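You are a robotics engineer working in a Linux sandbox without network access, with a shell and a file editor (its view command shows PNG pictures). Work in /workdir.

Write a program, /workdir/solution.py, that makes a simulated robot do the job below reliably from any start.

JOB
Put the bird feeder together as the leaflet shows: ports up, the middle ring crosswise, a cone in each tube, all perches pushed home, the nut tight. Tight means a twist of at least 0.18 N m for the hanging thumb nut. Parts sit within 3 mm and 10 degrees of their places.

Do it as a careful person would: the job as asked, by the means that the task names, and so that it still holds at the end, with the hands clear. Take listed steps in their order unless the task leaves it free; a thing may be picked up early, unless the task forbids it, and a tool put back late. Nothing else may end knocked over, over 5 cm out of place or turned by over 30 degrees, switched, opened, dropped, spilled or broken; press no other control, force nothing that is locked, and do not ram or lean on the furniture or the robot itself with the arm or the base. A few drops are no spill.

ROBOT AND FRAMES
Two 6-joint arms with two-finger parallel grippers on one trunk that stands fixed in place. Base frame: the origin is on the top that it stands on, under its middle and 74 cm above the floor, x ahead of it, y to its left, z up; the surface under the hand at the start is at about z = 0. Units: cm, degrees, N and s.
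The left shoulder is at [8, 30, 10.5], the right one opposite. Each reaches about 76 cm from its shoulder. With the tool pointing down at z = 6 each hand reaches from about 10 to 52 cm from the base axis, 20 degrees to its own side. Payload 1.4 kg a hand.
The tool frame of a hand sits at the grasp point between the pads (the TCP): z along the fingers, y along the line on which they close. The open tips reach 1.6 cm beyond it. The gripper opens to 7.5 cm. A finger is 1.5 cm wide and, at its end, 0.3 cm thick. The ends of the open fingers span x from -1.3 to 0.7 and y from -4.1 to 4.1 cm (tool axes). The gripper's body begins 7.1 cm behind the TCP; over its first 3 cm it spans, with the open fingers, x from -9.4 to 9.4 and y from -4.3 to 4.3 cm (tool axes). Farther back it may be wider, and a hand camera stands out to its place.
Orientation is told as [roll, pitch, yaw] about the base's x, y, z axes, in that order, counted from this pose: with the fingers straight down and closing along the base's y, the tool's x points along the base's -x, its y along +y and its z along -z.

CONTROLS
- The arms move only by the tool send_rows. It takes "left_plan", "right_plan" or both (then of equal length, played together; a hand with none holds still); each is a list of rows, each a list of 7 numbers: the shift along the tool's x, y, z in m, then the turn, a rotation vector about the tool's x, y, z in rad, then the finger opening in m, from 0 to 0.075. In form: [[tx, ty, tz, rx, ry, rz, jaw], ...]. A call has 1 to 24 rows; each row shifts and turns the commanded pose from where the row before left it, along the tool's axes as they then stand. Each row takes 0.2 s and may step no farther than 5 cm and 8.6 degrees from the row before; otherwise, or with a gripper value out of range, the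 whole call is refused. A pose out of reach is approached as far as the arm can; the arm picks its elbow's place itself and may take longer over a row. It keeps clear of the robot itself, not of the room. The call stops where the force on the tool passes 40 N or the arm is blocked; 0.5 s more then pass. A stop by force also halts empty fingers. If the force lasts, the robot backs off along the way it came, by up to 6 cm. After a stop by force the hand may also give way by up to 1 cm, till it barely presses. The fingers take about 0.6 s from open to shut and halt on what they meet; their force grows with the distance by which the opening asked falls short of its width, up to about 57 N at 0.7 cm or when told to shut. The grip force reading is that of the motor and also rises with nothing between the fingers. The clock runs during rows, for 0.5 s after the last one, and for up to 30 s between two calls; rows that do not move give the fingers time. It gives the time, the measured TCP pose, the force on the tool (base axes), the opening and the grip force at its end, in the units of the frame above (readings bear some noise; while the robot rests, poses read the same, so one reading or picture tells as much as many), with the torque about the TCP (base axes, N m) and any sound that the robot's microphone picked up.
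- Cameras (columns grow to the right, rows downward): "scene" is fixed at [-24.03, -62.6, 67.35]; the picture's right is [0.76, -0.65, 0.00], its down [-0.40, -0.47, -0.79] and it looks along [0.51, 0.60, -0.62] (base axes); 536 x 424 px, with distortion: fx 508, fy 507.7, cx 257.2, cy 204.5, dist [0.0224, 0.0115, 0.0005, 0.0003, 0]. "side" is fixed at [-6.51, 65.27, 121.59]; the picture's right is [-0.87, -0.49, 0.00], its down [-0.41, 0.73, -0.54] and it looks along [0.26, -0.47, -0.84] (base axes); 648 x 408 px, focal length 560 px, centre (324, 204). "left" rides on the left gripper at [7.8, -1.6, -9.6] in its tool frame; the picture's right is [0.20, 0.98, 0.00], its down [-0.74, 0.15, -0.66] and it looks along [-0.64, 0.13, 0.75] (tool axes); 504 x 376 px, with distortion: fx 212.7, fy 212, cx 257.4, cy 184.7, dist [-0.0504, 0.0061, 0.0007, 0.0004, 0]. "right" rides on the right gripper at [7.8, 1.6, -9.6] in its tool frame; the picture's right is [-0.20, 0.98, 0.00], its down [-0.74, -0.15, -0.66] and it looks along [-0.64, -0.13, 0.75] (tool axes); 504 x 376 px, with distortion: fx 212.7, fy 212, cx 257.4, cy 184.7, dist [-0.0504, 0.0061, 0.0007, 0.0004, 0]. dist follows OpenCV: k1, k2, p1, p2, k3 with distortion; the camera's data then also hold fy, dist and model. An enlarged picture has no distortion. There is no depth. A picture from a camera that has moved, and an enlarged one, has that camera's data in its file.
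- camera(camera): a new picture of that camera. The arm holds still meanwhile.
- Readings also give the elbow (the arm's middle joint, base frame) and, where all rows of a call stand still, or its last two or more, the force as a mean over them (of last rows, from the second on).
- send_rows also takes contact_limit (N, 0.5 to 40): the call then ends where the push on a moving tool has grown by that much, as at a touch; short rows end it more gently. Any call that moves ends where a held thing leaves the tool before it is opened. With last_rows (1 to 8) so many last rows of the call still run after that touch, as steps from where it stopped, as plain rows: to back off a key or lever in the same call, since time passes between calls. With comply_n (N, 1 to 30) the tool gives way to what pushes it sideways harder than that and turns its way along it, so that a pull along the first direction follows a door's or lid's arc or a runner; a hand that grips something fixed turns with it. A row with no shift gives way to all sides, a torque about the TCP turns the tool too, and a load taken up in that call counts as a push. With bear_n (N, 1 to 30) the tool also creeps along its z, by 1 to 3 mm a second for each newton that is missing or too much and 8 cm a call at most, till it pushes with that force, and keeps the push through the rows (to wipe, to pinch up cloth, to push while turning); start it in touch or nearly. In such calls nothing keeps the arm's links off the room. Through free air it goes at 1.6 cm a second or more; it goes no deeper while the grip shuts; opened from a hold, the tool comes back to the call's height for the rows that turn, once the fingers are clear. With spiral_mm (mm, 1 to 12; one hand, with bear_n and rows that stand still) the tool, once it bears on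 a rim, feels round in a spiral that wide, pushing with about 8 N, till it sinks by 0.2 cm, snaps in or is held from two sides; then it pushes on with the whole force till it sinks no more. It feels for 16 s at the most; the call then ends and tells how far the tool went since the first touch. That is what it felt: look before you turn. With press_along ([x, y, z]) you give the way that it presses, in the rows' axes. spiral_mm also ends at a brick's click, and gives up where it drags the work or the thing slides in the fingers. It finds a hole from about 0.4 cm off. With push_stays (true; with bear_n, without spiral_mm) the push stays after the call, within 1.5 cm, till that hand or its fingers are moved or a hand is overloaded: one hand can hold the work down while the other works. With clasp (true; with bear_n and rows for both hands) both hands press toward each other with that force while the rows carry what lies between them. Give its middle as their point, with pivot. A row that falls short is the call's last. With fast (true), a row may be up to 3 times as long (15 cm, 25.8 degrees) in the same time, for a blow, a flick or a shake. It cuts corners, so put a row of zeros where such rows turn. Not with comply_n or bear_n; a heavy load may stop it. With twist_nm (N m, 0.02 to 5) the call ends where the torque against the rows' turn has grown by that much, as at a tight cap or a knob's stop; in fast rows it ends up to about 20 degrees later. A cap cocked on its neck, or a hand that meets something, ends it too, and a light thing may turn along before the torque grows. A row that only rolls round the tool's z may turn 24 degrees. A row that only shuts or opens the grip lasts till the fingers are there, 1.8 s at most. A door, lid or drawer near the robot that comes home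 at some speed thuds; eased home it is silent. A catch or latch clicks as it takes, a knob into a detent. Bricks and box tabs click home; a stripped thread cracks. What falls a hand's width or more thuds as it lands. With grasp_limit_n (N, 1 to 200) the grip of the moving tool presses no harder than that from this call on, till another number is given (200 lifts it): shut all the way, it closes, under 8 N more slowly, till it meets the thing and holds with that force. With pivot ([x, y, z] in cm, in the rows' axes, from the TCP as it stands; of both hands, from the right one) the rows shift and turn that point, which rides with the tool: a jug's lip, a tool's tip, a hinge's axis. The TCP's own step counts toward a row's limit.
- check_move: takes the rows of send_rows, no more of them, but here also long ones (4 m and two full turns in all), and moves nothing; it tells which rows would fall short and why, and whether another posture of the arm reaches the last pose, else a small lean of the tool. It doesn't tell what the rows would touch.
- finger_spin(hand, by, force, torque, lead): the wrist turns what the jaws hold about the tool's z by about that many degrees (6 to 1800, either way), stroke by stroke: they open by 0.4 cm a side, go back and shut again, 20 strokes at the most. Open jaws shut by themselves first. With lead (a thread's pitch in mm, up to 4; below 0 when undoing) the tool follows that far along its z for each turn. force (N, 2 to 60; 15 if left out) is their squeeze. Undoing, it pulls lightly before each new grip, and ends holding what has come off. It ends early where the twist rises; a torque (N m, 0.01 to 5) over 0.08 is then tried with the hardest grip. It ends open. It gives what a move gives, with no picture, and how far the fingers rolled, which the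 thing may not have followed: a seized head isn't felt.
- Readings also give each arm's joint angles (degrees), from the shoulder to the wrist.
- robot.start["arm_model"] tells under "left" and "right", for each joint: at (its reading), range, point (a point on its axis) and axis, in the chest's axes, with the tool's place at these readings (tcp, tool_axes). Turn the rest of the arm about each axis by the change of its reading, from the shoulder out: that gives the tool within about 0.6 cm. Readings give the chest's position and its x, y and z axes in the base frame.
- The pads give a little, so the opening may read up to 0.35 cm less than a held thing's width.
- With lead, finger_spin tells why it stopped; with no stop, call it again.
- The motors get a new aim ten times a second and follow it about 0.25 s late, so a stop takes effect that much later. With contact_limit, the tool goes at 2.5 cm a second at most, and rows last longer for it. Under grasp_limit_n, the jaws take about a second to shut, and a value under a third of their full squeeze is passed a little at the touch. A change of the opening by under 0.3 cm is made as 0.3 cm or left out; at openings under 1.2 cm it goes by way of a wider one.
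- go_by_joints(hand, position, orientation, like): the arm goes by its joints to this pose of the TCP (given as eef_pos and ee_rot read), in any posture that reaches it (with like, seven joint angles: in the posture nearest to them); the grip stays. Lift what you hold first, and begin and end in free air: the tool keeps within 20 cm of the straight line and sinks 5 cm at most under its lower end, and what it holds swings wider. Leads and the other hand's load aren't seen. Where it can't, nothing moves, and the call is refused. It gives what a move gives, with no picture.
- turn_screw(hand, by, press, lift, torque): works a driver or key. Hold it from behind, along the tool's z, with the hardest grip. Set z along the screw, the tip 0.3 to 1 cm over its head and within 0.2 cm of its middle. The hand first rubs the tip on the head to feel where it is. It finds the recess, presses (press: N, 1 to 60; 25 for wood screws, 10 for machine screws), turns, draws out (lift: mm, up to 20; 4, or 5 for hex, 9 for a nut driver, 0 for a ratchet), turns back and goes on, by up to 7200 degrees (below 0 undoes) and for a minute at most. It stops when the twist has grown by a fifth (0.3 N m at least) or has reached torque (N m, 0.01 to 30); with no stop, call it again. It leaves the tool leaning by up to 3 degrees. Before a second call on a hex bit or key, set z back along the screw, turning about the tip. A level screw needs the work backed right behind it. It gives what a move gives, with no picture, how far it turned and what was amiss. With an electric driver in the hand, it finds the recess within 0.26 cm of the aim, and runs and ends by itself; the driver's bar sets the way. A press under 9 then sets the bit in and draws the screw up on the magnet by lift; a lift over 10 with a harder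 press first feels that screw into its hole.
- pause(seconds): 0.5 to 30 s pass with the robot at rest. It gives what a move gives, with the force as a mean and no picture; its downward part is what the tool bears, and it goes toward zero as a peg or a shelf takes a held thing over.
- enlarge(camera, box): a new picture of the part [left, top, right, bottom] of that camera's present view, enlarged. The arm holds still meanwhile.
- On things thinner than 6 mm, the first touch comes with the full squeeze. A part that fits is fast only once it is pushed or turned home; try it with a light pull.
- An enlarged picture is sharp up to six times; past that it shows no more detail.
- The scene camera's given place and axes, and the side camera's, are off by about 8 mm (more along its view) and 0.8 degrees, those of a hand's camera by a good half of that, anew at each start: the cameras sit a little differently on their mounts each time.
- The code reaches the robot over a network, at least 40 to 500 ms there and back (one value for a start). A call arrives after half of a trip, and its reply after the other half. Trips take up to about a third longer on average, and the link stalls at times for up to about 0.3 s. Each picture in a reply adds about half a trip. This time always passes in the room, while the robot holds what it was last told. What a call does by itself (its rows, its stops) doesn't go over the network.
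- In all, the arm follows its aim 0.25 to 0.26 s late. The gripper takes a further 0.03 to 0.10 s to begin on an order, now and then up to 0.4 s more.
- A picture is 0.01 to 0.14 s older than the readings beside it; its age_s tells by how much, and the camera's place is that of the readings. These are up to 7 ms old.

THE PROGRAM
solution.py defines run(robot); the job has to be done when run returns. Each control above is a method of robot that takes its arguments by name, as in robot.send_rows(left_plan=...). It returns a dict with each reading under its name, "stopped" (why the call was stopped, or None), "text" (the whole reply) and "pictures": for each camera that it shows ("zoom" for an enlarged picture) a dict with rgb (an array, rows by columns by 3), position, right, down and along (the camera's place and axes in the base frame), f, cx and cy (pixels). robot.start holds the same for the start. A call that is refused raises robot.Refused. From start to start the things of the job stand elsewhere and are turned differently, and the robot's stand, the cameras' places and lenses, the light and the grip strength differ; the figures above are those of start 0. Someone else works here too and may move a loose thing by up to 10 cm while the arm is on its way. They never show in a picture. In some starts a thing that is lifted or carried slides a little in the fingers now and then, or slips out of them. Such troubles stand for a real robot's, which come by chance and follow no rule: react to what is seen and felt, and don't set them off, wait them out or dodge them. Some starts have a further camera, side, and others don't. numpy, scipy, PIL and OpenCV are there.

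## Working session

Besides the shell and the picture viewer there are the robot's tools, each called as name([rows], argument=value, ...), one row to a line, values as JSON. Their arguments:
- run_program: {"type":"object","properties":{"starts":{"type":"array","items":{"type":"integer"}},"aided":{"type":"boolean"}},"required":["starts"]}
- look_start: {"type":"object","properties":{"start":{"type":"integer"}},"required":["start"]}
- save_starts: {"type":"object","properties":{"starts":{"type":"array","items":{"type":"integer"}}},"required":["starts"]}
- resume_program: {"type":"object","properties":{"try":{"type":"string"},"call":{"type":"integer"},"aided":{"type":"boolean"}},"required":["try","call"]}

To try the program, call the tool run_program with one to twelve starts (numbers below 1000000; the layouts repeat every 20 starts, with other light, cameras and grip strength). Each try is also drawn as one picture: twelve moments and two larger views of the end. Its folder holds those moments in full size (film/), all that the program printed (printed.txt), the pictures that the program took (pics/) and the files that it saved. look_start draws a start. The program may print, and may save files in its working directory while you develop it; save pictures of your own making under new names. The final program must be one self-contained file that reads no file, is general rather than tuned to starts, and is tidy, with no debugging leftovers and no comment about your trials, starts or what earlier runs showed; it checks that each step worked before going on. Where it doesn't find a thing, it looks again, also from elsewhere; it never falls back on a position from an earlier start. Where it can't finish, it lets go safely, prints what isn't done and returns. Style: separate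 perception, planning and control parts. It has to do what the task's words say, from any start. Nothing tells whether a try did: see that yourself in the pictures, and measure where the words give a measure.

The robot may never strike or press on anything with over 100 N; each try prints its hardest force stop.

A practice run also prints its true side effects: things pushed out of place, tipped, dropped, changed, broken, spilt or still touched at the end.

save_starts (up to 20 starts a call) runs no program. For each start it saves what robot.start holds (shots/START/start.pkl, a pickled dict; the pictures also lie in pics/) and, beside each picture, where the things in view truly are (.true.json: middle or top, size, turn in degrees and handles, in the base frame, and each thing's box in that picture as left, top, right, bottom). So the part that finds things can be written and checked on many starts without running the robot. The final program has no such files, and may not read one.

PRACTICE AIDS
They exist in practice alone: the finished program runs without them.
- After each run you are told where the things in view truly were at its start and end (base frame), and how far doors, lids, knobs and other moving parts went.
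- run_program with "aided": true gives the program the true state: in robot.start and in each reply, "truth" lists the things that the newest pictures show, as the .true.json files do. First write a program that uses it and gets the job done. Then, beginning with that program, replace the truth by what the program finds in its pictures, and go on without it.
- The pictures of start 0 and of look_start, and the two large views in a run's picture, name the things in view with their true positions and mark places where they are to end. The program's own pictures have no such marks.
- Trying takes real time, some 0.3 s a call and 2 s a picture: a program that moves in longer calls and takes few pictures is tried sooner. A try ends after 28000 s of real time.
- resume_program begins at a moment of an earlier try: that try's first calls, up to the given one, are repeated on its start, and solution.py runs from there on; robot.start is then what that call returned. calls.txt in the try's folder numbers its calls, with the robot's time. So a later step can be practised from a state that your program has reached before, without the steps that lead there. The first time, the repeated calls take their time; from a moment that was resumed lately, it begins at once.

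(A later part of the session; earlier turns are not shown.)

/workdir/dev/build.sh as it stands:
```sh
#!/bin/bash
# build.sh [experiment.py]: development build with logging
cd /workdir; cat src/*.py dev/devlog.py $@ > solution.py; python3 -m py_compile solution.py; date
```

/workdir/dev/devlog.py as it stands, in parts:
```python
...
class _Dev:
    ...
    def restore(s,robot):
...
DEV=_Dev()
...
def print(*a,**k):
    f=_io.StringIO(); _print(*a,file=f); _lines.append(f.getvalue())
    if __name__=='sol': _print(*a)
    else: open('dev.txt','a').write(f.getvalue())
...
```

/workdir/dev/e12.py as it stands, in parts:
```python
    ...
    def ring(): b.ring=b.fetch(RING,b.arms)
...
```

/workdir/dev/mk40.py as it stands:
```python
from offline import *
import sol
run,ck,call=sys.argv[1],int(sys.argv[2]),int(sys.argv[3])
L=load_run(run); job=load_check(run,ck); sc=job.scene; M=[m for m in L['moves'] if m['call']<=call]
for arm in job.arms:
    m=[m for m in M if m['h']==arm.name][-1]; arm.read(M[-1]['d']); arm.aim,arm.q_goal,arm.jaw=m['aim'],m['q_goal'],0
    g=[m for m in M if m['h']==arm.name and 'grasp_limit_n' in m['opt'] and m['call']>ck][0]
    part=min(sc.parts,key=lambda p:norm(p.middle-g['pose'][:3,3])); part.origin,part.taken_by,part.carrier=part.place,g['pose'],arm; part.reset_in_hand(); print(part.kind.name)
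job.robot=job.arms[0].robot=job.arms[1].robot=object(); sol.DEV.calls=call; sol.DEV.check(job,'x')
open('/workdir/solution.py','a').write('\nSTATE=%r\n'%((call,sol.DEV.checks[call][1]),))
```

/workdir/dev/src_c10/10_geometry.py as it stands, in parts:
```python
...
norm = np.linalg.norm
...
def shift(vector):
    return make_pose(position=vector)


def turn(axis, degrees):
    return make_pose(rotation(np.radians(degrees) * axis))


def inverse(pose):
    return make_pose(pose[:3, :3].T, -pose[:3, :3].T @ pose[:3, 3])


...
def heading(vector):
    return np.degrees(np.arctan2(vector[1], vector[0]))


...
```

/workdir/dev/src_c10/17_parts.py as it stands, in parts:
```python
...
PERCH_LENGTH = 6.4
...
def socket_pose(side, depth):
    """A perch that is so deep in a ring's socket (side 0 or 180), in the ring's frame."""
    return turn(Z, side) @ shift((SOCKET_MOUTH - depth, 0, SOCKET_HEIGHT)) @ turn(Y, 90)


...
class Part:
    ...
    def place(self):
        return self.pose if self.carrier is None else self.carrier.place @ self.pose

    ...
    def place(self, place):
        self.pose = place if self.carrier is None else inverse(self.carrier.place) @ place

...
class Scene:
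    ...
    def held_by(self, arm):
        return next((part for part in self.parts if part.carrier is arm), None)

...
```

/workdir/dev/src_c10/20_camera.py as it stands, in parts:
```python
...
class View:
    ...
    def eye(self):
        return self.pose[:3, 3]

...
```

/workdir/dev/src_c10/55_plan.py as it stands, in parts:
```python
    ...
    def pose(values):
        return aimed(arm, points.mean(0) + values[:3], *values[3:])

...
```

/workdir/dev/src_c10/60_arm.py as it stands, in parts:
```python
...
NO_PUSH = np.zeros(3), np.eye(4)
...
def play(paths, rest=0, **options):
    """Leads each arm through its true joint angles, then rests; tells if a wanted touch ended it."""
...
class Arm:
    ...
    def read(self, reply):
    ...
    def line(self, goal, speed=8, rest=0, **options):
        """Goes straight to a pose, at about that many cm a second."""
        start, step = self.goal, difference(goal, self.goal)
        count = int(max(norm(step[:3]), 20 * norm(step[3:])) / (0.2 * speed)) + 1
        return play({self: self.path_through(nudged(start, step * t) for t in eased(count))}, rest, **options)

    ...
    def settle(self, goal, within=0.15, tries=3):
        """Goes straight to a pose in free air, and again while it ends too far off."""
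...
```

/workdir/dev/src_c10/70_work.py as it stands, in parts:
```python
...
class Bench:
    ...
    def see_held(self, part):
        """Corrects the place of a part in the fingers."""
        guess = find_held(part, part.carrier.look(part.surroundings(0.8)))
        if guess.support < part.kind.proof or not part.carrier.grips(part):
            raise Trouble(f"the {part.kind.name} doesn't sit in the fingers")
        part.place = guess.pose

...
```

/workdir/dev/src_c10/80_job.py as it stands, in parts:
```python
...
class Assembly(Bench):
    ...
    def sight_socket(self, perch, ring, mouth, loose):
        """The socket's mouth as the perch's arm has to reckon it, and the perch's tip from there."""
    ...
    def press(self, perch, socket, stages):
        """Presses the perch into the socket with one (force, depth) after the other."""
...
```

```bash
cd /workdir; cat src/60_arm.py; cat dev/devlog.py
```

```text
# ======================================================================================
# Control: the arms
# ======================================================================================

MAX_ROWS = 24
FRICTION_LAG = np.radians([0.1, 0.1, 0.07, 0.25, 0.28, 0.3])
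NO_PUSH = np.zeros(3), np.eye(4)
PACE = np.array([40, 40, 35, 30, 25, 25])                       # cm of way that a radian counts for


def eased(count):
    """Fractions of a move that start and end gently."""
    t = np.arange(1, count + 1) / count
    return t if count < 4 else 0.5 * t + 0.25 * (1 - np.cos(np.pi * t))


def take_picture(robot, camera, box):
    """A camera's view, or that box of it enlarged."""
    reply = robot.camera(camera=camera) if box is None else robot.enlarge(camera=camera, box=box)
    DEV.last = reply  # DEV
    return View(reply["pictures"][camera if box is None else "zoom"])


def play(paths, rest=0, **options):
    """Leads each arm through its true joint angles, then rests; tells if a wanted touch ended it."""
    aims = {arm: arm.aims_for(path, 3 if options.get("fast") else 1) for arm, path in paths.items()}
    count = max(map(len, aims.values())) - 1 + rest
    aims = {arm: poses + poses[-1:] * (count + 1 - len(poses)) for arm, poses in aims.items()}
    lead = next(iter(aims))
    for first in range(0, count, MAX_ROWS):
        legs = {arm: poses[first:first + MAX_ROWS + 1] for arm, poses in aims.items()}
        plans = {arm.name + "_plan": arm.rows_for(leg) for arm, leg in legs.items()}
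        try:
            reply = lead.robot.send_rows(**plans, **options)
        except lead.robot.Refused as refusal:
            for arm in legs:
                arm.q_goal = arm.q
            raise Trouble(f"a move was refused: {refusal}") from refusal
        lead.read(reply)
        lead.partner.read(reply)
        stop = reply["stopped"] or ("out of reach" if "out of reach" in reply["text"] else None)
        for arm, leg in legs.items():
            arm.aim = leg[-1]
            if reply["stopped"] or f"{arm.name} hand out of reach" in reply["text"]:
                arm.halted(leg, reply["text"])
        DEV.move(lead, plans, options, reply)  # DEV
        if stop and "twist_nm" in options and ("torque" in stop or "twist" in stop):
            return True
        for arm in (lead, lead.partner):
            if stop and f"({arm.name} hand): the held thing left" in stop and arm.jaw < OPEN:
                arm.set_jaw(OPEN)
        if stop:
            raise Trouble(f"the {lead.name} arm was stopped: {stop}")
    return False


class Arm:
    """Moves one arm in true poses, by way of what its motors have to read for them."""

    def __init__(self, robot, name):
        start = robot.start
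        self.robot, self.name = robot, name
        self.motors = Chain(start["arm_model"][name], start["chest position"])
        self.chain = copy.copy(self.motors)
        self.offsets = np.zeros(6)
        self.partner = None
        self.read(start)
        self.aim = self.told            # the commanded pose, as the motors tell poses
        self.home = self.q_goal = self.q
        self.lead = np.zeros(6)         # how far the command runs ahead, against friction
        self.push = NO_PUSH             # the force that it exerts, and where on the tool
        self.jaw = OPEN
        self.lens = View(start["pictures"][name])
        self.greys = []                 # the colours in which its camera has shown the fingers
        self.camera = self.mount = inverse(self.told) @ self.lens.pose

    def read(self, reply):
        angles = Rotation.from_euler("xyz", reply[self.name + "_ee_rot"], degrees=True)
        self.told = make_pose(angles.as_matrix(), reply[self.name + "_eef_pos"]) @ FINGERS_DOWN
        self.q_told = np.radians(reply[self.name + "_joint angles"])[JOINTS]
        self.q_told = self.joints_for(self.told)
        self.width = reply[self.name + "_gripper_width"]
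        self.force = np.array(reply.get(self.name + "_mean force", reply[self.name + "_force"]))
        self.torque = np.array(reply[self.name + "_wrist_torque"])

    def joints_for(self, told):
        q = self.motors.solve(told, self.q_told)
        return self.q_told if q is None else q

    def true_joints(self, q_told):
        return q_told + self.offsets + self.motors.sag(q_told)

    def told_for(self, q):
        return self.motors.forward(q - self.offsets - self.motors.sag(q - self.offsets))

    @property
    def q(self):
        return self.true_joints(self.q_told)

    @property
    def place(self):
        return self.chain.forward(self.q)

    @property
    def goal(self):
        return self.chain.forward(self.q_goal)

    @property
    def calibrated(self):
        return self.offsets.any()

    @property
    def foot(self):
        return self.chain.points[0]

    @property
    def opening(self):
        return max(self.width, self.jaw)

    @property
    def lag(self):
        """How far something keeps the hand from its goal."""
        return self.place[:3, 3] - self.goal[:3, 3]

    def grips(self, part):
        return self.jaw == 0 and -0.45 < self.width - part.kind.width < 0.16

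    def adopt(self, offsets, camera, foot):
        """Takes on a calibration."""
        self.q_goal = self.q_goal + offsets - self.offsets
        self.offsets, self.camera = offsets, camera
        self.chain = copy.copy(self.motors)
        self.chain.low, self.chain.high = self.motors.low + offsets, self.motors.high + offsets
        self.chain.move(shift(foot))

    def prospect(self, tool, opening=OPEN):
        """The view, without a picture of its own, that the camera would have from that pose."""
        view = copy.copy(self.lens)
        view.pose, view.blinds = tool @ self.camera, hand_shapes(tool, opening)
        return view

    def look(self, points=None):
        """A picture of the hand's camera, enlarged to frame the points if there are any."""
        view = take_picture(self.robot, self.name, None if points is None else self.prospect(self.place).frame(points))
        view.q, view.hand, view.width = self.q_told, self.name, self.width
        self.locate(view)
        view.blinds += hand_shapes(self.partner.place, self.partner.width)
        if points is None:
            self.greys.append(view.finger_colour)
        view.gain = FINGER_GREY / np.median(self.greys, axis=0)
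        DEV.view(self, view, DEV.last)  # DEV
        return view

    def locate(self, view):
        tool = self.chain.forward(self.true_joints(view.q))
        view.pose, view.blinds = tool @ self.camera, hand_shapes(tool, view.width)

    def aims_for(self, path, stride):
        """The commanded poses, from the present one on, that lead through the joint angles."""
        aims, before, (force, rider) = [self.aim], self.q, self.push
        for q in path:
            share = np.clip((q - before) / np.radians(0.1), -1, 1)
            self.lead = self.lead * (1 - np.abs(share)) + FRICTION_LAG * share
            self.q_goal = before = q
            q = np.clip(q + self.lead + self.chain.strain(q, force, rider), self.chain.low + 0.02, self.chain.high - 0.02)
            step = difference(self.told_for(q), aims[-1])
            pieces = int(max(norm(step[:3]) / 4.8, norm(step[3:]) / np.radians(8.3)) / stride) + 1
            aims += [nudged(aims[-1], step * (k + 1) / pieces) for k in range(pieces)]
        return aims

    def rows_for(self, aims):
        steps = [inverse(a) @ b for a, b in zip(aims, aims[1:])]
        return [np.r_[step[:3, 3] / 100, rotation_vector(step[:3, :3]), self.jaw / 100].round(9).tolist()
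                for step in steps]

    def halted(self, leg, text):
        """Finds the commanded pose again after a stop on the way through these aims."""
        self.aim, self.q_goal = self.told, self.q
        self.lead, self.push = np.zeros(6), NO_PUSH
        if "on the row's line" in text:
            line = [nudged(a, t * difference(b, a)) for a, b in zip(leg, leg[1:])
                    for t in np.linspace(0, 1, 20)]
            self.aim = min(line, key=lambda aim: norm(difference(aim, self.told) / doubt(1, 10)))

    def sweep(self, waypoints, speed=22, rest=1):
        """Goes by the joints through the waypoints, at about that many cm a second."""
        path, q = [], self.q_goal
        for goal in waypoints:
            way = np.abs((goal - q) * PACE).max()
            path += [q + (goal - q) * t for t in eased(int(way / (0.2 * speed)) + 1)]
            q = goal
        return play({self: path}, rest)

    def path_through(self, poses):
        q, path = self.q_goal, []
        for pose in poses:
            solved = self.chain.solve(pose, q)
            q = q if solved is None else solved
            path.append(q)
        return path

    def line(self, goal, speed=8, rest=0, **options):
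        """Goes straight to a pose, at about that many cm a second."""
        start, step = self.goal, difference(goal, self.goal)
        count = int(max(norm(step[:3]), 20 * norm(step[3:])) / (0.2 * speed)) + 1
        return play({self: self.path_through(nudged(start, step * t) for t in eased(count))}, rest, **options)

    def swing(self, spot, degrees, speed=35, **options):
        """Goes round the vertical through the spot, at about that many degrees a second."""
        start = shift(-spot) @ self.goal
        poses = [shift(spot) @ turn(Z, degrees * t) @ start for t in eased(int(abs(degrees) / (0.2 * speed)) + 1)]
        return play({self: self.path_through(poses)}, **options)

    def anchor(self):
        """In free air the hand rests near its commanded pose; takes that up anew, and says so, if it doesn't."""
        astray = norm(difference(self.aim, self.told) / doubt(1.5, 3)) > 1
        if astray:
            print("   ASTRAY", DEV.calls, self.name, difference(self.aim, self.told) / doubt(1, 1))  # DEV
            self.aim, self.q_goal, self.lead = self.told, self.q, np.zeros(6)
        return astray

    def trim(self):
        """After a move through free air: learns from how far the arm has ended off its goal."""
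        miss = difference(self.told, self.told_for(self.q_goal))
        if self.anchor():
            return np.inf
        self.aim = nudged(self.aim, miss * np.repeat([0.4, 0.2], 3))
        return norm(miss[:3])

    def settle(self, goal, within=0.15, tries=3):
        """Goes straight to a pose in free air, and again while it ends too far off."""
        free = self.force[2]
        for _ in range(tries):
            self.line(goal, 6)
            if self.force[2] > free + 13 and self.lag[2] > 0.35:
                raise Trouble(f"the {self.name} hand has come down on something")
            if self.trim() < within:
                break

    def touch_down(self, goal):
        """Comes down to a pose in small steps, or till something bears the hand."""
        self.line(shift(0.8 * Z) @ goal, 5)
        free = self.force[2]
        for height in (0.5, 0.25, 0.05, -0.1):
            self.line(shift(height * Z) @ goal)
            print("   down", height, round(self.force[2] - free, 1), self.lag)  # DEV
            if self.force[2] > free + 6:
                break

    @contextmanager
    def backing_out(self):
        """Takes the hand straight back to where it is now if there is trouble."""
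        start = self.goal
        try:
            yield
        except Trouble:
            self.push = self.partner.push = NO_PUSH
            with suppress(Trouble):
                self.line(start, 4)
            raise

    def exert(self, force, point):
        """From the next move on, the hand pushes with that force at that point."""
        self.push = force, shift(transform(inverse(self.goal), point))

    def strength(self, way, point):
        """The most force that it can exert that way at the point, as its command may lead only so far."""
        strain = self.chain.strain(self.q_goal, way, shift(transform(inverse(self.goal), point)))
        lead = difference(self.chain.forward(self.q_goal + strain), self.goal)
        return min(10.5 / norm(lead[:3]), np.radians(22.5) / norm(lead[3:]))

    def bear_down(self, forces, point):
        """Presses down at the point with one of the forces after the other."""
        for force in forces:
            self.exert(-force * Z, point)
            play({self: [self.q_goal]})

    def set_jaw(self, opening, **options):
        self.jaw = min(OPEN, opening)
        return play({self: []}, 1, **options)

import pickle as _pk, time as _time, io as _io, base64 as _b64, zlib as _zl, traceback as _tb
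class _Dev:
    def __init__(s): s.views=[]; s.moves=[]; s.tag=''; s.truth=None; s.calls=0; s.t0=_time.time(); s.reply=None; s.fits=[]; s.notes=[]; s.checks={}; s.arms=[]
    def view(s,arm,view,reply):
        s.calls+=1; view.h=arm.name if arm else 'fixed'; view.tag=s.tag; view.call=s.calls; view.truth=s.truth=reply.get('truth')
        view.hands=[(a.place,a.width) for a in ((arm,arm.partner) if arm else ())]
        view.index=len(s.views); s.views.append({k:(s.spool(v) if k=='rgb' else v) for k,v in view.__dict__.items() if k not in('blinds','edges','grain','hsv','free') and not k.startswith('_')})
    def spool(s,rgb):
        data=cv2.imencode('.png',rgb)[1].tobytes()
        with open('views.bin','ab') as f: at=f.tell(); f.write(data)
        return at,len(data)
    def move(s,arm,plan,options,reply):
        s.calls+=1; s.truth=reply.get('truth'); s.reply=reply
        s.moves.append(dict(call=s.calls,h=arm.name,tag=s.tag,opt=options,aim=arm.aim,told=arm.told,q=arm.q,q_goal=arm.q_goal,pose=arm.place,goal=arm.goal,d={k:v for k,v in reply.items() if k!='pictures'}))
        extra=[l for l in reply['text'].split('\n') if not l.startswith(('left_','right_','chest','time_s','left joints allow','right joints allow','stops so far'))]
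        if extra: print('   [%d]'%s.calls,arm.name,' | '.join(extra)[:200])
    def fit(s,guesses,views,marks):
        rec=dict(tag=s.tag,call=s.calls,poses=[g.pose for g in guesses],support=[g.support for g in guesses],views=[])
        for j,v in enumerate(views):
            px=[];su=[]
            for i,g in enumerate(guesses):
                m=marks[i*len(views)+j]
                if len(m)>2:
                    _,p,n,ga=project_marks(g.shape,g.pose,m,v); px.append(p); su.append(nearest_edges(v,p,n,np.hypot(.02*norm(ga,axis=1),.9))[1])
            rec['views'].append((getattr(v,'index',None),v.pose,np.concatenate(px).astype(np.float32) if px else np.zeros((0,2)),np.concatenate(su).astype(np.float16) if px else np.zeros(0)))
        s.fits.append(rec)
    def true(s,word):
        return [t for t in s.truth or [] if word in t['name']]
    def check(s,job,label):
        job.label=label; G=globals(); names={id(v):k for k,v in G.items() if isinstance(v,(Kind,Shape)) or (isinstance(v,type) and v.__module__==Kind.__module__)}
        class P(_pk.Pickler):
            def persistent_id(p,o): return 'robot' if o is job.robot else names.get(id(o))
        for v in [a.lens for a in job.arms]+list(job.fixed.values()): v.rgb=v.rgb*0; v.__dict__.pop('hsv',0)
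        f=_io.BytesIO(); P(f).dump(job); s.checks[s.calls]=(label,_b64.b64encode(_zl.compress(f.getvalue())).decode()); s.tag=label
        print('== call',s.calls,label,'t=%.0f'%(s.reply['time_s'] if s.reply else 0),'real',round(_time.time()-s.t0))
    def restore(s,robot):
        G=globals()
        if 'STATE' not in G: return None
        class U(_pk.Unpickler):
            def persistent_load(u,k): return robot if k=='robot' else G[k]
        job=U(_io.BytesIO(_zl.decompress(_b64.b64decode(STATE[1])))).load(); s.arms=job.arms; s.calls=STATE[0]
        job.__dict__.setdefault('skew',None); sc=job.scene
        if sc and not hasattr(sc,'forks'):
            sc.unchecked,sc.rise,sc.forks=None,0,[]; sc.mounted=[Part(k,shift(h*Z)@turn(Z,a)) for (k,h,a),_ in zip(LEAFLET,sc.mounted)]; sc.note_fixtures()
        return job
    def save(s,job=None):
        arms=[dict(name=a.name,offsets=a.offsets,camera=a.camera,mount=a.mount,chain=a.chain.__dict__,motors=a.motors.__dict__) for a in s.arms]
        _pk.dump(dict(views=s.views,moves=s.moves,arms=arms,fits=s.fits,notes=s.notes,checks=s.checks),open('log.pkl','wb')); print('real',round(_time.time()-s.t0),'cpu',round(_time.process_time()),'calls',s.calls,'pics',len(s.views))
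DEV=_Dev()
_print=print; _lines=[]
def print(*a,**k):
    f=_io.StringIO(); _print(*a,file=f); _lines.append(f.getvalue())
    if __name__=='sol': _print(*a)
    else: open('dev.txt','a').write(f.getvalue())
np.set_printoptions(precision=2,suppress=True,linewidth=200)
def run(robot):
    try: main(robot)
    except Exception: print(_tb.format_exc())
    DEV.save(); _print(''.join([l for l in _lines if l.startswith('==')][-1:]+[l[:110].strip()+'\n' for l in _lines if l.startswith('!!')][-4:]),''.join(_lines)[-160:])
```

```bash
cd /workdir/dev; cat > exp41.py <<'E'

def main(robot):
    b=DEV.restore(robot); holder,pusher=b.arms; ring,perch=[b.scene.held_by(a) for a in b.arms]
    if perch.pose[0,2]>0: perch.pose=perch.pose@shift(PERCH_LENGTH*Z)@turn(X,180)
    out=perch.place[:3,2]; holder.push=pusher.push=NO_PUSH; play({holder:[holder.q_goal]},1)
    pusher.line(shift(4*out)@pusher.goal,3)
    b.see_held(ring); mouth=socket_pose(180,0); mouth=mouth@turn(Z,heading((inverse(ring.place@mouth)@perch.place)[:3,0]))
    fast=[(0,.3),(4,.5)]; slow=[(0,-.15),(0,0),(0,.1),(0,.2),(0,.3),(.3,.3),(.6,.35),(1,.4),(1.5,.4),(2,.5),(3,.5),(4,.5)]
    I=np.eye(4)
    for name,change,stages,far in [('base',I,fast,0),('slow',I,slow,0),('x+2',turn(X,2),fast,0),('y+2',turn(Y,2),fast,0),('far',I,fast,9),('far slow',I,slow,9)]:
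        m=mouth@change; socket=ring.place@m; print('##',name)
        try:
            if far: pusher.line(socket@shift(far*Z)@inverse(perch.pose)); play({pusher:[]},15)
            for k in range(5):
                pusher.settle(socket@shift((.8 if k else 1.5)*Z)@inverse(perch.pose)); socket,tip=b.sight_socket(perch,ring,m,True)
                if k and norm(tip[:2])<.3: break
            if tip[2]<0: print('STUCK'); break
            pusher.settle(socket@shift(.3*Z)@inverse(perch.pose),.1)
            b.press(perch,socket,stages)
            _,tip=b.sight_socket(perch,ring,m,False); print('!!',name,tip)
            b.press(perch,socket,[(0,0),(0,-1),(0,-2),(0,-3)])
        except Trouble as t: print('!!',t)
E
./build.sh dev/exp41.py; python3 mk40.py 030_start115 184 239
```

```text
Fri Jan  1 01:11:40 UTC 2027
ring
perch
== call 239 x t=0 real 1
```

resume_program(try="030_start115", call=239, aided=true)

```text
start 115: the program ran to its end; ended at 421 s after 122 calls; force stops 0; side effects: bf ring1 is still touched; bf perch3 is still touched; picture: runs/033_start115/film.png
truly, at the start (base frame, cm): bird feeder base middle [26.0, -3.0, 12.4], turned -90.0 degrees; port ring middle [39.5, 34.7, 1.9], turned -90.0 degrees; yellow seed cone middle [39.5, 17.1, 1.7], turned -90.0 degrees; clear seed tube middle [39.5, 24.5, 2.3], turned -90.0 degrees; wooden perch middle [26.6, -27.3, 2.0], turned -90.0 degrees; wooden perch middle [26.6, -39.7, 2.0], turned -90.0 degrees; port ring middle [29.5, 34.7, 1.9], turned -90.0 degrees; yellow seed cone middle [29.5, 17.1, 1.7], turned -90.0 degrees; clear seed tube middle [29.5, 24.5, 2.3], turned -90.0 degrees; wooden perch middle [21.6, -27.3, 2.0], turned -90.0 degrees; wooden perch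 middle [21.6, -39.7, 2.0], turned -90.0 degrees; port ring middle [19.5, 34.7, 1.9], turned -90.0 degrees; yellow seed cone middle [19.5, 17.1, 1.7], turned -90.0 degrees; clear seed tube middle [19.5, 24.5, 2.3], turned -90.0 degrees; wooden perch middle [16.6, -27.3, 2.0], turned -90.0 degrees; wooden perch middle [16.6, -39.7, 2.0], turned -90.0 degrees
truly, at the end (base frame, cm): bird feeder base middle [26.0, -3.0, 12.4], turned -90.0 degrees; port ring middle [39.5, 34.7, 1.9], turned -90.0 degrees; yellow seed cone middle [39.5, 17.1, 1.7], turned -90.0 degrees; clear seed tube middle [39.5, 24.5, 2.3], turned -90.0 degrees; wooden perch middle [26.6, -27.3, 2.0], turned -90.0 degrees; wooden perch middle [26.6, -39.7, 2.0], turned -90.0 degrees; port ring middle [31.0, 16.4, 10.7], turned 178.0 degrees; yellow seed cone middle [29.5, 17.1, 1.7], turned -90.0 degrees; clear seed tube middle [29.5, 24.5, 2.3], turned -90.0 degrees; wooden perch middle [21.6, -27.3, 2.0], turned -90.0 degrees; wooden perch middle [20.6, 16.3, 10.4], turned 179.0 degrees; port ring middle [19.5, 34.7, 1.9], turned -90.0 degrees; yellow seed cone middle [19.5, 17.1, 1.7], turned -90.0 degrees; clear seed tube middle [19.5, 24.5, 2.3], turned -90.0 degrees; wooden perch middle [16.6, -27.3, 2.0], turned -90.0 degrees; wooden perch middle [16.6, -39.7, 2.0], turned -90.0 degrees
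!! x+2 [-0.02  0.02 -1.37]
!! y+2 [ 0.02  0.01 -1.42]
!! far [ 0.    0.06 -0.69]
!! far slow [ 0.01  0.04 -0.23]
 86 [0.72 0.65] [ 0.   -0.   -0.   -0.01  0.01  0.04]
   rel [ 0.01  0.04 -0.23] [-0.84 -0.5 ]
!! far slow [ 0.01  0.04 -0.23]
real 252 cpu 16 calls 361 pics 37
```

```bash
cd /workdir; grep -v relate runs/033_start115/dev.txt
```

```text
   held ring [-0.05  0.01 -0.13  0.08 -0.11 -0.04] 0.70/0.84 5.62
## base
   rel [0.09 0.4  1.25] [-0.8   0.33]
   rel [-0.02  0.06  0.92] [0.33 0.04]
   rel [ 0.    0.04 -1.42] [1.44 1.42]
!! base [ 0.    0.04 -1.42]
## slow
   rel [0.16 0.29 1.47] [0.83 0.4 ]
   rel [0.07 0.15 0.89] [-0.45  0.4 ]
   rel [-0.04  0.03 -1.41] [1.2  1.81]
!! slow [-0.04  0.03 -1.41]
## x+2
   rel [0.11 0.17 1.5 ] [-0.17  0.73]
   rel [0.05 0.13 0.79] [ 0.34 -0.16]
   rel [-0.02  0.02 -1.37] [1.16 0.95]
!! x+2 [-0.02  0.02 -1.37]
## y+2
   rel [0.15 0.29 1.63] [0.43 0.31]
   rel [-0.1  -0.02  0.79] [0.08 0.2 ]
   rel [ 0.02  0.01 -1.42] [0.67 1.54]
!! y+2 [ 0.02  0.01 -1.42]
## far
   rel [0.3  0.24 1.54] [0.19 0.86]
   rel [0.07 0.12 0.8 ] [0.37 0.38]
   rel [ 0.    0.06 -0.69] [-1.42 -0.7 ]
!! far [ 0.    0.06 -0.69]
## far slow
   rel [0.18 0.26 1.44] [0.2  0.46]
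   rel [-0.01 -0.07  0.87] [0.25 0.16]
   rel [ 0.01  0.04 -0.23] [-0.84 -0.5 ]
!! far slow [ 0.01  0.04 -0.23]
real 252 cpu 16 calls 361 pics 37
```

```bash
cd /workdir/dev
python3 - <<'E'
s=open('exp41.py').read()
s=s.replace("[('base',I,fast,0),('slow',I,slow,0),('x+2',turn(X,2),fast,0),('y+2',turn(Y,2),fast,0),('far',I,fast,9),('far slow',I,slow,9)]","[('wait',I,fast,2),('4',I,fast,4),('5.5',I,fast,5.5),('7',I,fast,7),('9',I,fast,9)]").replace("play({pusher:[]},15)","play({pusher:[]},20*(far==2))")
open('exp41.py','w').write(s)
E
./build.sh dev/exp41.py; python3 mk40.py 030_start115 184 239
```

```text
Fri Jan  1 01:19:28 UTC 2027
ring
perch
== call 239 x t=0 real 1
```

resume_program(try="030_start115", call=239, aided=true)

```text
start 115: the program ran to its end; ended at 389 s after 87 calls; force stops 0; side effects: bf ring1 is still touched; bf perch3 is still touched; picture: runs/034_start115/film.png
truly, at the start (base frame, cm): bird feeder base middle [26.0, -3.0, 12.4], turned -90.0 degrees; port ring middle [39.5, 34.7, 1.9], turned -90.0 degrees; yellow seed cone middle [39.5, 17.1, 1.7], turned -90.0 degrees; clear seed tube middle [39.5, 24.5, 2.3], turned -90.0 degrees; wooden perch middle [26.6, -27.3, 2.0], turned -90.0 degrees; wooden perch middle [26.6, -39.7, 2.0], turned -90.0 degrees; port ring middle [29.5, 34.7, 1.9], turned -90.0 degrees; yellow seed cone middle [29.5, 17.1, 1.7], turned -90.0 degrees; clear seed tube middle [29.5, 24.5, 2.3], turned -90.0 degrees; wooden perch middle [21.6, -27.3, 2.0], turned -90.0 degrees; wooden perch middle [21.6, -39.7, 2.0], turned -90.0 degrees; port ring middle [19.5, 34.7, 1.9], turned -90.0 degrees; yellow seed cone middle [19.5, 17.1, 1.7], turned -90.0 degrees; clear seed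 tube middle [19.5, 24.5, 2.3], turned -90.0 degrees; wooden perch middle [16.6, -27.3, 2.0], turned -90.0 degrees; wooden perch middle [16.6, -39.7, 2.0], turned -90.0 degrees
truly, at the end (base frame, cm): bird feeder base middle [26.0, -3.0, 12.4], turned -90.0 degrees; port ring middle [39.5, 34.7, 1.9], turned -90.0 degrees; yellow seed cone middle [39.5, 17.1, 1.7], turned -90.0 degrees; clear seed tube middle [39.5, 24.5, 2.3], turned -90.0 degrees; wooden perch middle [26.6, -27.3, 2.0], turned -90.0 degrees; wooden perch middle [26.6, -39.7, 2.0], turned -90.0 degrees; port ring middle [30.9, 16.4, 10.8], turned 178.0 degrees; yellow seed cone middle [29.5, 17.1, 1.7], turned -90.0 degrees; clear seed tube middle [29.5, 24.5, 2.3], turned -90.0 degrees; wooden perch middle [21.6, -27.3, 2.0], turned -90.0 degrees; wooden perch middle [20.7, 16.3, 10.4], turned 179.0 degrees; port ring middle [19.5, 34.7, 1.9], turned -90.0 degrees; yellow seed cone middle [19.5, 17.1, 1.7], turned -90.0 degrees; clear seed tube middle [19.5, 24.5, 2.3], turned -90.0 degrees; wooden perch middle [16.6, -27.3, 2.0], turned -90.0 degrees; wooden perch middle [16.6, -39.7, 2.0], turned -90.0 degrees
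!! 4 [ 0.    0.02 -0.55]
!! 5.5 [ 0.    0.02 -0.32]
!! 7 [-0.01  0.02 -0.33]
!! 9 [-0.    0.03 -0.55]
 .24] 0.85 [0.75 0.58] [-0.    0.03 -0.01 -0.02 -0.01  0.04]
   rel [-0.    0.03 -0.55] [-0.59 -0.23]
!! 9 [-0.    0.03 -0.55]
real 171 cpu 13 calls 326 pics 31
```

```bash
cd /workdir; grep '!!' runs/034_start115/dev.txt; cat src/55_plan.py
```

```text
!! wait [-0.01  0.04 -1.41]
!! 4 [ 0.    0.02 -0.55]
!! 5.5 [ 0.    0.02 -0.32]
!! 7 [-0.01  0.02 -0.33]
!! 9 [-0.    0.03 -0.55]


# ======================================================================================
# Planning: where to look from, how to grasp, where to work
# ======================================================================================

SIGHT = np.array([1.8, 0, 3.0])         # the camera has a free view through this point of the tool
HOVER = shift(4.5 * Z)
CHANCE = np.random.default_rng(0)


def climb(merit, low, high, draws=1000, steps=120):
    """The values in these bounds with the highest merit found; None if none has any."""
    starts = CHANCE.uniform(low, high, (draws, len(low)))
    peaks = []
    for best, values in sorted(((merit(values), values) for values in starts), key=lambda peak: -peak[0])[:4]:
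        for size in np.geomspace(0.06, 0.01, steps):
            step = np.clip(values + CHANCE.normal(0, size * np.subtract(high, low)), low, high)
            best, values = max((best, values), (merit(step), step), key=lambda peak: peak[0])
        peaks.append((best, values))
    best, values = max(peaks, key=lambda peak: peak[0])
    print("   climb", merit.__qualname__.split(".")[0], np.array([peak[0] for peak in peaks]), values.round())  # DEV
    return values if best > 0 else None


def aimed(arm, target, aside, tilt, lean, roll, distance):
    """A pose of the hand from which its camera looks at the target."""
    eye = arm.camera[:3, 3]
    return (hand_pose(target, heading(target - arm.foot) + aside, tilt) @ turn(X, lean) @ turn(Z, roll)
            @ shift(-eye - distance * unit(SIGHT - eye)))


def detail(view, points):
    """From 0 to 1, how well a view shows each of these points of the table."""
    rays = view.eye - points
    free = read_pixels(view.free, view.project(points)[None])[0] * (-rays @ view.pose[:3, 2] > 1)
    return free * np.minimum(1, np.maximum(unit(rays)[:, 2], points[:, 2] > 8) * 900 / np.sum(rays ** 2, 1))


def survey_postures(space, points, count, tilts=(-25, 30), clearance=3.5):
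    """Postures whose views between them show the points several times over."""
    arm, options = space.arm, []
    for _ in range(6000):
        tool = aimed(arm, CHANCE.choice(points), *CHANCE.uniform((-180, tilts[0], -30, 0, 23), (180, tilts[1], 30, 0, 34)))
        if len(options) < 10 * count + 20 and space.comfort(tool, clearance=clearance) > 0.45:
            options.append((arm.chain.reach(tool), detail(arm.prospect(tool), points)))
    wanted, chosen = np.ones(len(points)), []
    while options and len(chosen) < count:
        q, shown = options.pop(np.argmax([wanted @ shown for _, shown in options]))
        wanted *= 1 - 0.5 * shown
        chosen.append(q)
    return chosen


def tour(start, postures):
    """The postures in an order that keeps the way short."""
    order, left = [start], list(postures)
    while left:
        order.append(left.pop(np.argmin([travel(order[-1], q) for q in left])))
    return order[1:]


def grasp_at(point, azimuth, tilt):
    """The hand with its finger tips either side of the point."""
    return hand_pose(point, azimuth, tilt) @ shift((-np.clip(tilt / 75, -0.5, 0.56), 0, -1.58))


def grasp_of(kind, azimuth, tilt, foot=(0, 0, 0)):
    """The hand that holds such a part upright with its foot there."""
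    return grasp_at(foot + kind.grip * Z + kind.bite * direction(azimuth), azimuth, tilt)


def opening_for(kind):
    return min(OPEN, kind.width + 1.8)


def viewing_opening(kind):
    """An opening with which the fingers leave the view on such a part free."""
    return min(OPEN, 4 * kind.width)


def crossing(scene, arm, spot):
    """By how many degrees the arm has to swing past the base to get there."""
    inward = -np.sign(arm.foot[1])
    return max(0, inward * (heading(spot - arm.foot) - heading(scene.base.middle - arm.foot)))


def ease_of(space, tool, kind):
    """How comfortable it is to come down to a pose from above, and to shut the fingers on such a part."""
    ease, wide = 1, opening_for(kind)
    for height, opening, clearance in ((0, wide, 0.2), (0, (wide + kind.width) / 2, 0.1), (0, kind.width, 0.1),
                                       (1.5, wide, 0.2), (3, wide, 0.2), (HOVER[2, 3], viewing_opening(kind), 0.2)):
        ease = ease and min(ease, space.comfort(shift(height * Z) @ tool, opening, clearance))
    return ease / (1 + crossing(space.scene, space.arm, tool[:3, 3]) / 20)


def meeting(scene, ring, perch, side):
    """Poses of the ring and of the perch in its socket's mouth that suit both arms."""
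    arms = holder, pusher = ring.carrier, perch.carrier
    spaces = [Space(arm, scene, partner=[]) for arm in arms]
    mouth = socket_pose(side, 0)
    across = heading((inverse(ring.pose @ mouth))[:3, 1]) - heading(inverse(perch.pose)[:3, 2])

    def poses(values):
        *spot, aside, tilt, roll, twist = values
        place = hand_pose(spot, heading(spot - holder.foot) + aside, tilt) @ turn(Z, roll) @ ring.pose
        return place, mouth @ turn(Z, across + twist)

    def merit(values):
        place, seat = poses(values)
        socket, postures, ease = place @ seat, [], 1
        tools = [place @ inverse(ring.pose)] + [socket @ shift(out * Z) @ inverse(perch.pose) for out in (-1.8, 4)]
        for arm, tool, push in zip((holder, pusher, pusher), tools, (PERCH_PUSH, -PERCH_PUSH, 0)):
            q = arm.chain.reach(tool, -20)
            if q is None:
                return -9
            strained = q + arm.chain.strain(q, push * socket[:3, 2], inverse(tool) @ socket)
            ease = min(ease, arm.chain.ease(q) / 26, (arm.chain.margin(strained) + 6) / 26)
            postures.append(q)
        if ease < 0.3:
            return ease - 5
        gap = arms_gap(holder, *postures[:2])
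        room = min(spaces[0].clearance(postures[0]), spaces[1].clearance(postures[1]),
                   spaces[1].clearance(postures[2]) + 1)
        if min(gap - 0.8, room - 1.5) < 0:
            return min(gap - 0.8, room - 1.5) / 5
        off_base = norm((socket[:3, 3] - scene.base.middle)[:2])
        return (ease + min(gap / 2, 1) + room / FAR + 0.3 * min(off_base / 14, 1) - 2.3
                - 0.004 * sum(crossing(scene, arm, values[:3]) for arm in arms)
                - 0.01 * values[2] - 0.5 * np.sin(np.radians(values[6])) ** 2)

    for draws in (2500, 5000, 10000):
        values = climb(merit, (12, -28, 6, -80, 0, -150, -90), (48, 28, 35, 80, 90, 150, 270), draws)
        if values is not None:
            return poses(values)
    raise Trouble("no room to bring a perch to its ring")


def lookout(space, points, distances, liking=lambda eye: 1, blinds=()):
    """A posture from which the camera sees all the points, or else most; the present one if that will do."""
    arm = space.arm

    def worth(tool, spare=0.0):
        q, view = arm.chain.reach(tool), arm.prospect(tool)
        if q is None:
            return -9
        seen = view.shows(view.project(points), 15) & unhidden(points, view, [*view.blinds, *blinds])
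        lack = np.maximum(0, (np.mean(~seen) - spare, 1 - space.clearance(q, OPEN) / 2.5, 1 - arm.chain.ease(q) / 8)).sum()
        return liking(view.eye) - 0.3 + spare - (1 + 3 * lack if lack else 0)

    def pose(values):
        return aimed(arm, points.mean(0) + values[:3], *values[3:])

    if worth(arm.goal) > 0.5 and norm(arm.prospect(arm.goal).eye - points.mean(0)) < distances[1] + 3:
        return arm.q_goal
    for draws, spare in ((400, 0), (3000, 0), (3000, 0.25)):
        values = climb(lambda values: worth(pose(values), spare), (-8, -8, -10, -90, 0, -25, -40, distances[0]),
                       (8, 8, 10, 90, 85, 25, 40, distances[1]), draws, 60)
        if values is not None:
            return arm.chain.reach(pose(values))
    return None


def sidestep(space):
    """A posture near the present one that is well clear of everything."""
    arm = space.arm

    def merit(change):
        q = arm.q_goal + change
        spare = min(space.clearance(q) - 3, (arm.chain.ease(q) - 5) / 5, 1)
        return spare + (1 - travel(arm.q_goal, q) / 60 if spare > 0 else 0)

    change = climb(merit, [-0.8] * 6, [0.8] * 6, 150, 40)
    return arm.home if change is None else arm.q_goal + change


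def top_grasps(part):
    """(liking, pose of the hand) for taking a part from above."""
    axis = part.place[:3, 2]
    if part.kind is PERCH:
        under = 0.5 if part.middle[2] > 1.5 else 0.25
        return [(1 - abs(tilt + 10) / 30 - abs(lean) / 100, shift(part.middle) @ turn(axis, lean)
                 @ grasp_at(end * axis - under * Z, heading(end * axis), tilt))
                for end in (0.2, -0.2) for tilt in (0, -10, -20) for lean in range(-30, 31, 10)]
    foot, yaw = part.place[:3, 3], heading(part.place[:3, 0])
    if abs(axis[2]) < 0.9:
        return [(0.5 + under - (abs(tilt) + abs(lean)) / 100, shift(part.middle) @ turn(axis, lean)
                 @ grasp_at(0.3 * axis - under * Z, heading(end * axis), tilt))
                for end in (1, -1) for under in (0.5, 0.25) for tilt in (0, 15, -15) for lean in range(-30, 31, 15)]
    if part.kind in RINGS:
        return [(1 - (abs(tilt) + abs(aside)) / 100, grasp_at(foot + 0.5 * Z, yaw + side + aside, tilt))
                for side in (0, 180) for aside in range(-45, 46, 15) for tilt in range(-30, 21, 10)]
    return [(1 - abs(tilt) / 150 - abs(off) / 2, grasp_at(foot + part.kind.grip * Z, azimuth, tilt) @ shift(off * X))
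            for azimuth in range(0, 360, 10) for tilt in range(-30, 31, 15) for off in (0, 0.3, -0.3)]


def from_above(scene, parts, arms):
    """(ease, arm, part, pose of the hand) for the one of the parts that is handiest from above."""
    options = []
    for part, arm in itertools.product(parts, arms):
        space = Space(arm, scene, without=[part], partner=[])
        options += [(ease_of(space, tool, part.kind) * liking * CHANCE.uniform(0.95, 1), arm, part, tool)
                    for liking, tool in top_grasps(part)]
    return max(options, key=lambda option: option[0], default=(0, None, None, None))


def threading_ways(scene, kind, seat):
    """(ease, arm, grasp, yaw of the part) for bringing a part down the rod to that pose."""
    foot, ways = scene.base.place[:3, 3], []
    for arm in scene.arms:
        space = Space(arm, scene, without=[scene.held_by(arm), scene.base], partner=[])
        for tilt, azimuth in itertools.product(kind.tilts, range(-120, 121, 6)):
            ease = min(space.comfort(grasp_of(kind, azimuth, tilt, foot + height * Z), OPEN, 0.6)
                       for height in np.linspace(seat[2, 3], ROD_TOP + 2.5, 4))
            aside = wrapped(azimuth - heading(seat[:3, 0]), 180) if kind.period > 1 else 0
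            if ease and abs(aside) < 58:
                ease *= 1 - (abs(aside) + abs(wrapped(azimuth - heading(foot - arm.foot)))) / 400
                ways.append((ease * CHANCE.uniform(0.93, 1), arm, grasp_of(kind, aside, tilt), azimuth - aside))
    if not ways:
        raise Trouble(f"no hand can bring the {kind.name} down the rod")
    return sorted(ways, key=lambda way: -way[0])


def stroke_range(scene, arm, grasp, heights):
    """The yaws, in clockwise order, through which a hand with that grasp can turn the nut."""
    space = Space(arm, scene, without=[scene.held_by(arm)], partner=[])
    spots = transform(scene.base.place, np.outer(heights, Z))

    def free(yaw):
        postures = [arm.chain.reach(shift(spot) @ turn(Z, yaw) @ grasp) for spot in spots]
        return all(q is not None and arm.chain.ease(q) > 8 and space.clearance(q, 4) > 0.3 for q in postures)

    runs = [list(run) for is_free, run in itertools.groupby(range(150, -151, -3), free) if is_free]
    return max(runs, key=len, default=[0])


def holding(part, spot, yaw):
    """The pose of the hand that holds its part upright at the spot."""
    return shift(spot) @ turn(Z, yaw) @ inverse(part.pose)


def palm_gap(part):
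    """How far the edge of the hand's body stays from the axis of the part that it holds."""
    axis = inverse(part.pose)
    return -transform(axis, PALM_EDGE)[:2] @ unit(axis[:2, 2])


def handiest(scene, parts, ways):
    """(ease, arm, part, its pose, grasp, yaw on the rod) for taking up one of the parts in one of the ways.

    A part looks the same from several sides, so its pose may be told as turned.
    """
    distinct = {}
    for ease, arm, grasp, yaw in ways:
        distinct.setdefault((arm, grasp.round(3).tobytes()), (ease, arm, grasp, yaw))
    options = []
    for part in parts:
        spaces = {arm: Space(arm, scene, without=[part], partner=[]) for arm in scene.arms}
        for angle in range(0, 360, max(part.kind.period, 10)):
            pose = part.place @ turn(Z, angle)
            options += [(ease * ease_of(spaces[arm], pose @ grasp, part.kind), arm, part, pose, grasp, yaw)
                        for ease, arm, grasp, yaw in distinct.values()]
    best = max(options, key=lambda option: option[0])
    print("   handiest", best[1].name, round(best[0], 2), round(best[-1]))  # DEV
    return best


def staging_place(scene, part, taker, grasp):
    """Where a held part can be set down so that an arm can take it up with that grasp, or None."""
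    giver, kind = part.carrier, part.kind
    spaces = [Space(arm, scene, without=[part], partner=[]) for arm in (giver, taker)]
    corners, outline = np.concatenate(scene.trays), kind.points[::5]

    def place(values):
        spot = np.r_[values[:2], 0]
        azimuth = heading(spot - taker.foot) + values[2]
        return shift(spot + scene.level(spot[None]) * Z) @ turn(Z, azimuth - heading(grasp[:3, 2])) @ part.rest

    def turned(values):
        return place(values) @ turn(Z, values[3] // kind.period * kind.period)

    def merit(values):
        room = min(3, spaces[0].gap(balls(transform(place(values), outline), 0)).min())
        ease = ease_of(spaces[1], place(values) @ grasp, kind) if room > 1.2 else 0
        return ease and ease * room * ease_of(spaces[0], turned(values) @ inverse(part.pose), kind)

    values = climb(merit, (*corners.min(0) - 3, -60, 0), (*corners.max(0) + 3, 60, 359), 3000, 40)
    return None if values is None else turned(values)


def spare_place(scene, part):
    """Where a held part can be set down out of the way, if need be where it came from."""
    arm, kind = part.carrier, part.kind
    space, corners = Space(arm, scene, without=[part], partner=[]), np.concatenate(scene.trays)
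    lying = make_pose(part.origin[:3, :3], part.rest[:3, 3] * Z)

    def place(values):
        spot = np.r_[values[:2], 0]
        return shift(spot + scene.level(spot[None]) * Z) @ turn(Z, values[2]) @ lying

    def merit(values):
        room = min(FAR, space.gap(balls(transform(place(values), kind.points[::5]), 0)).min())
        ease = ease_of(space, place(values) @ inverse(part.pose), kind) if room > 1.2 else 0
        return ease * room / (1 + norm(values[:2] - part.middle[:2]) / 50)

    values = climb(merit, (*corners.min(0), 0), (*corners.max(0), 360), 2000, 40)
    return part.origin if values is None else place(values)
```

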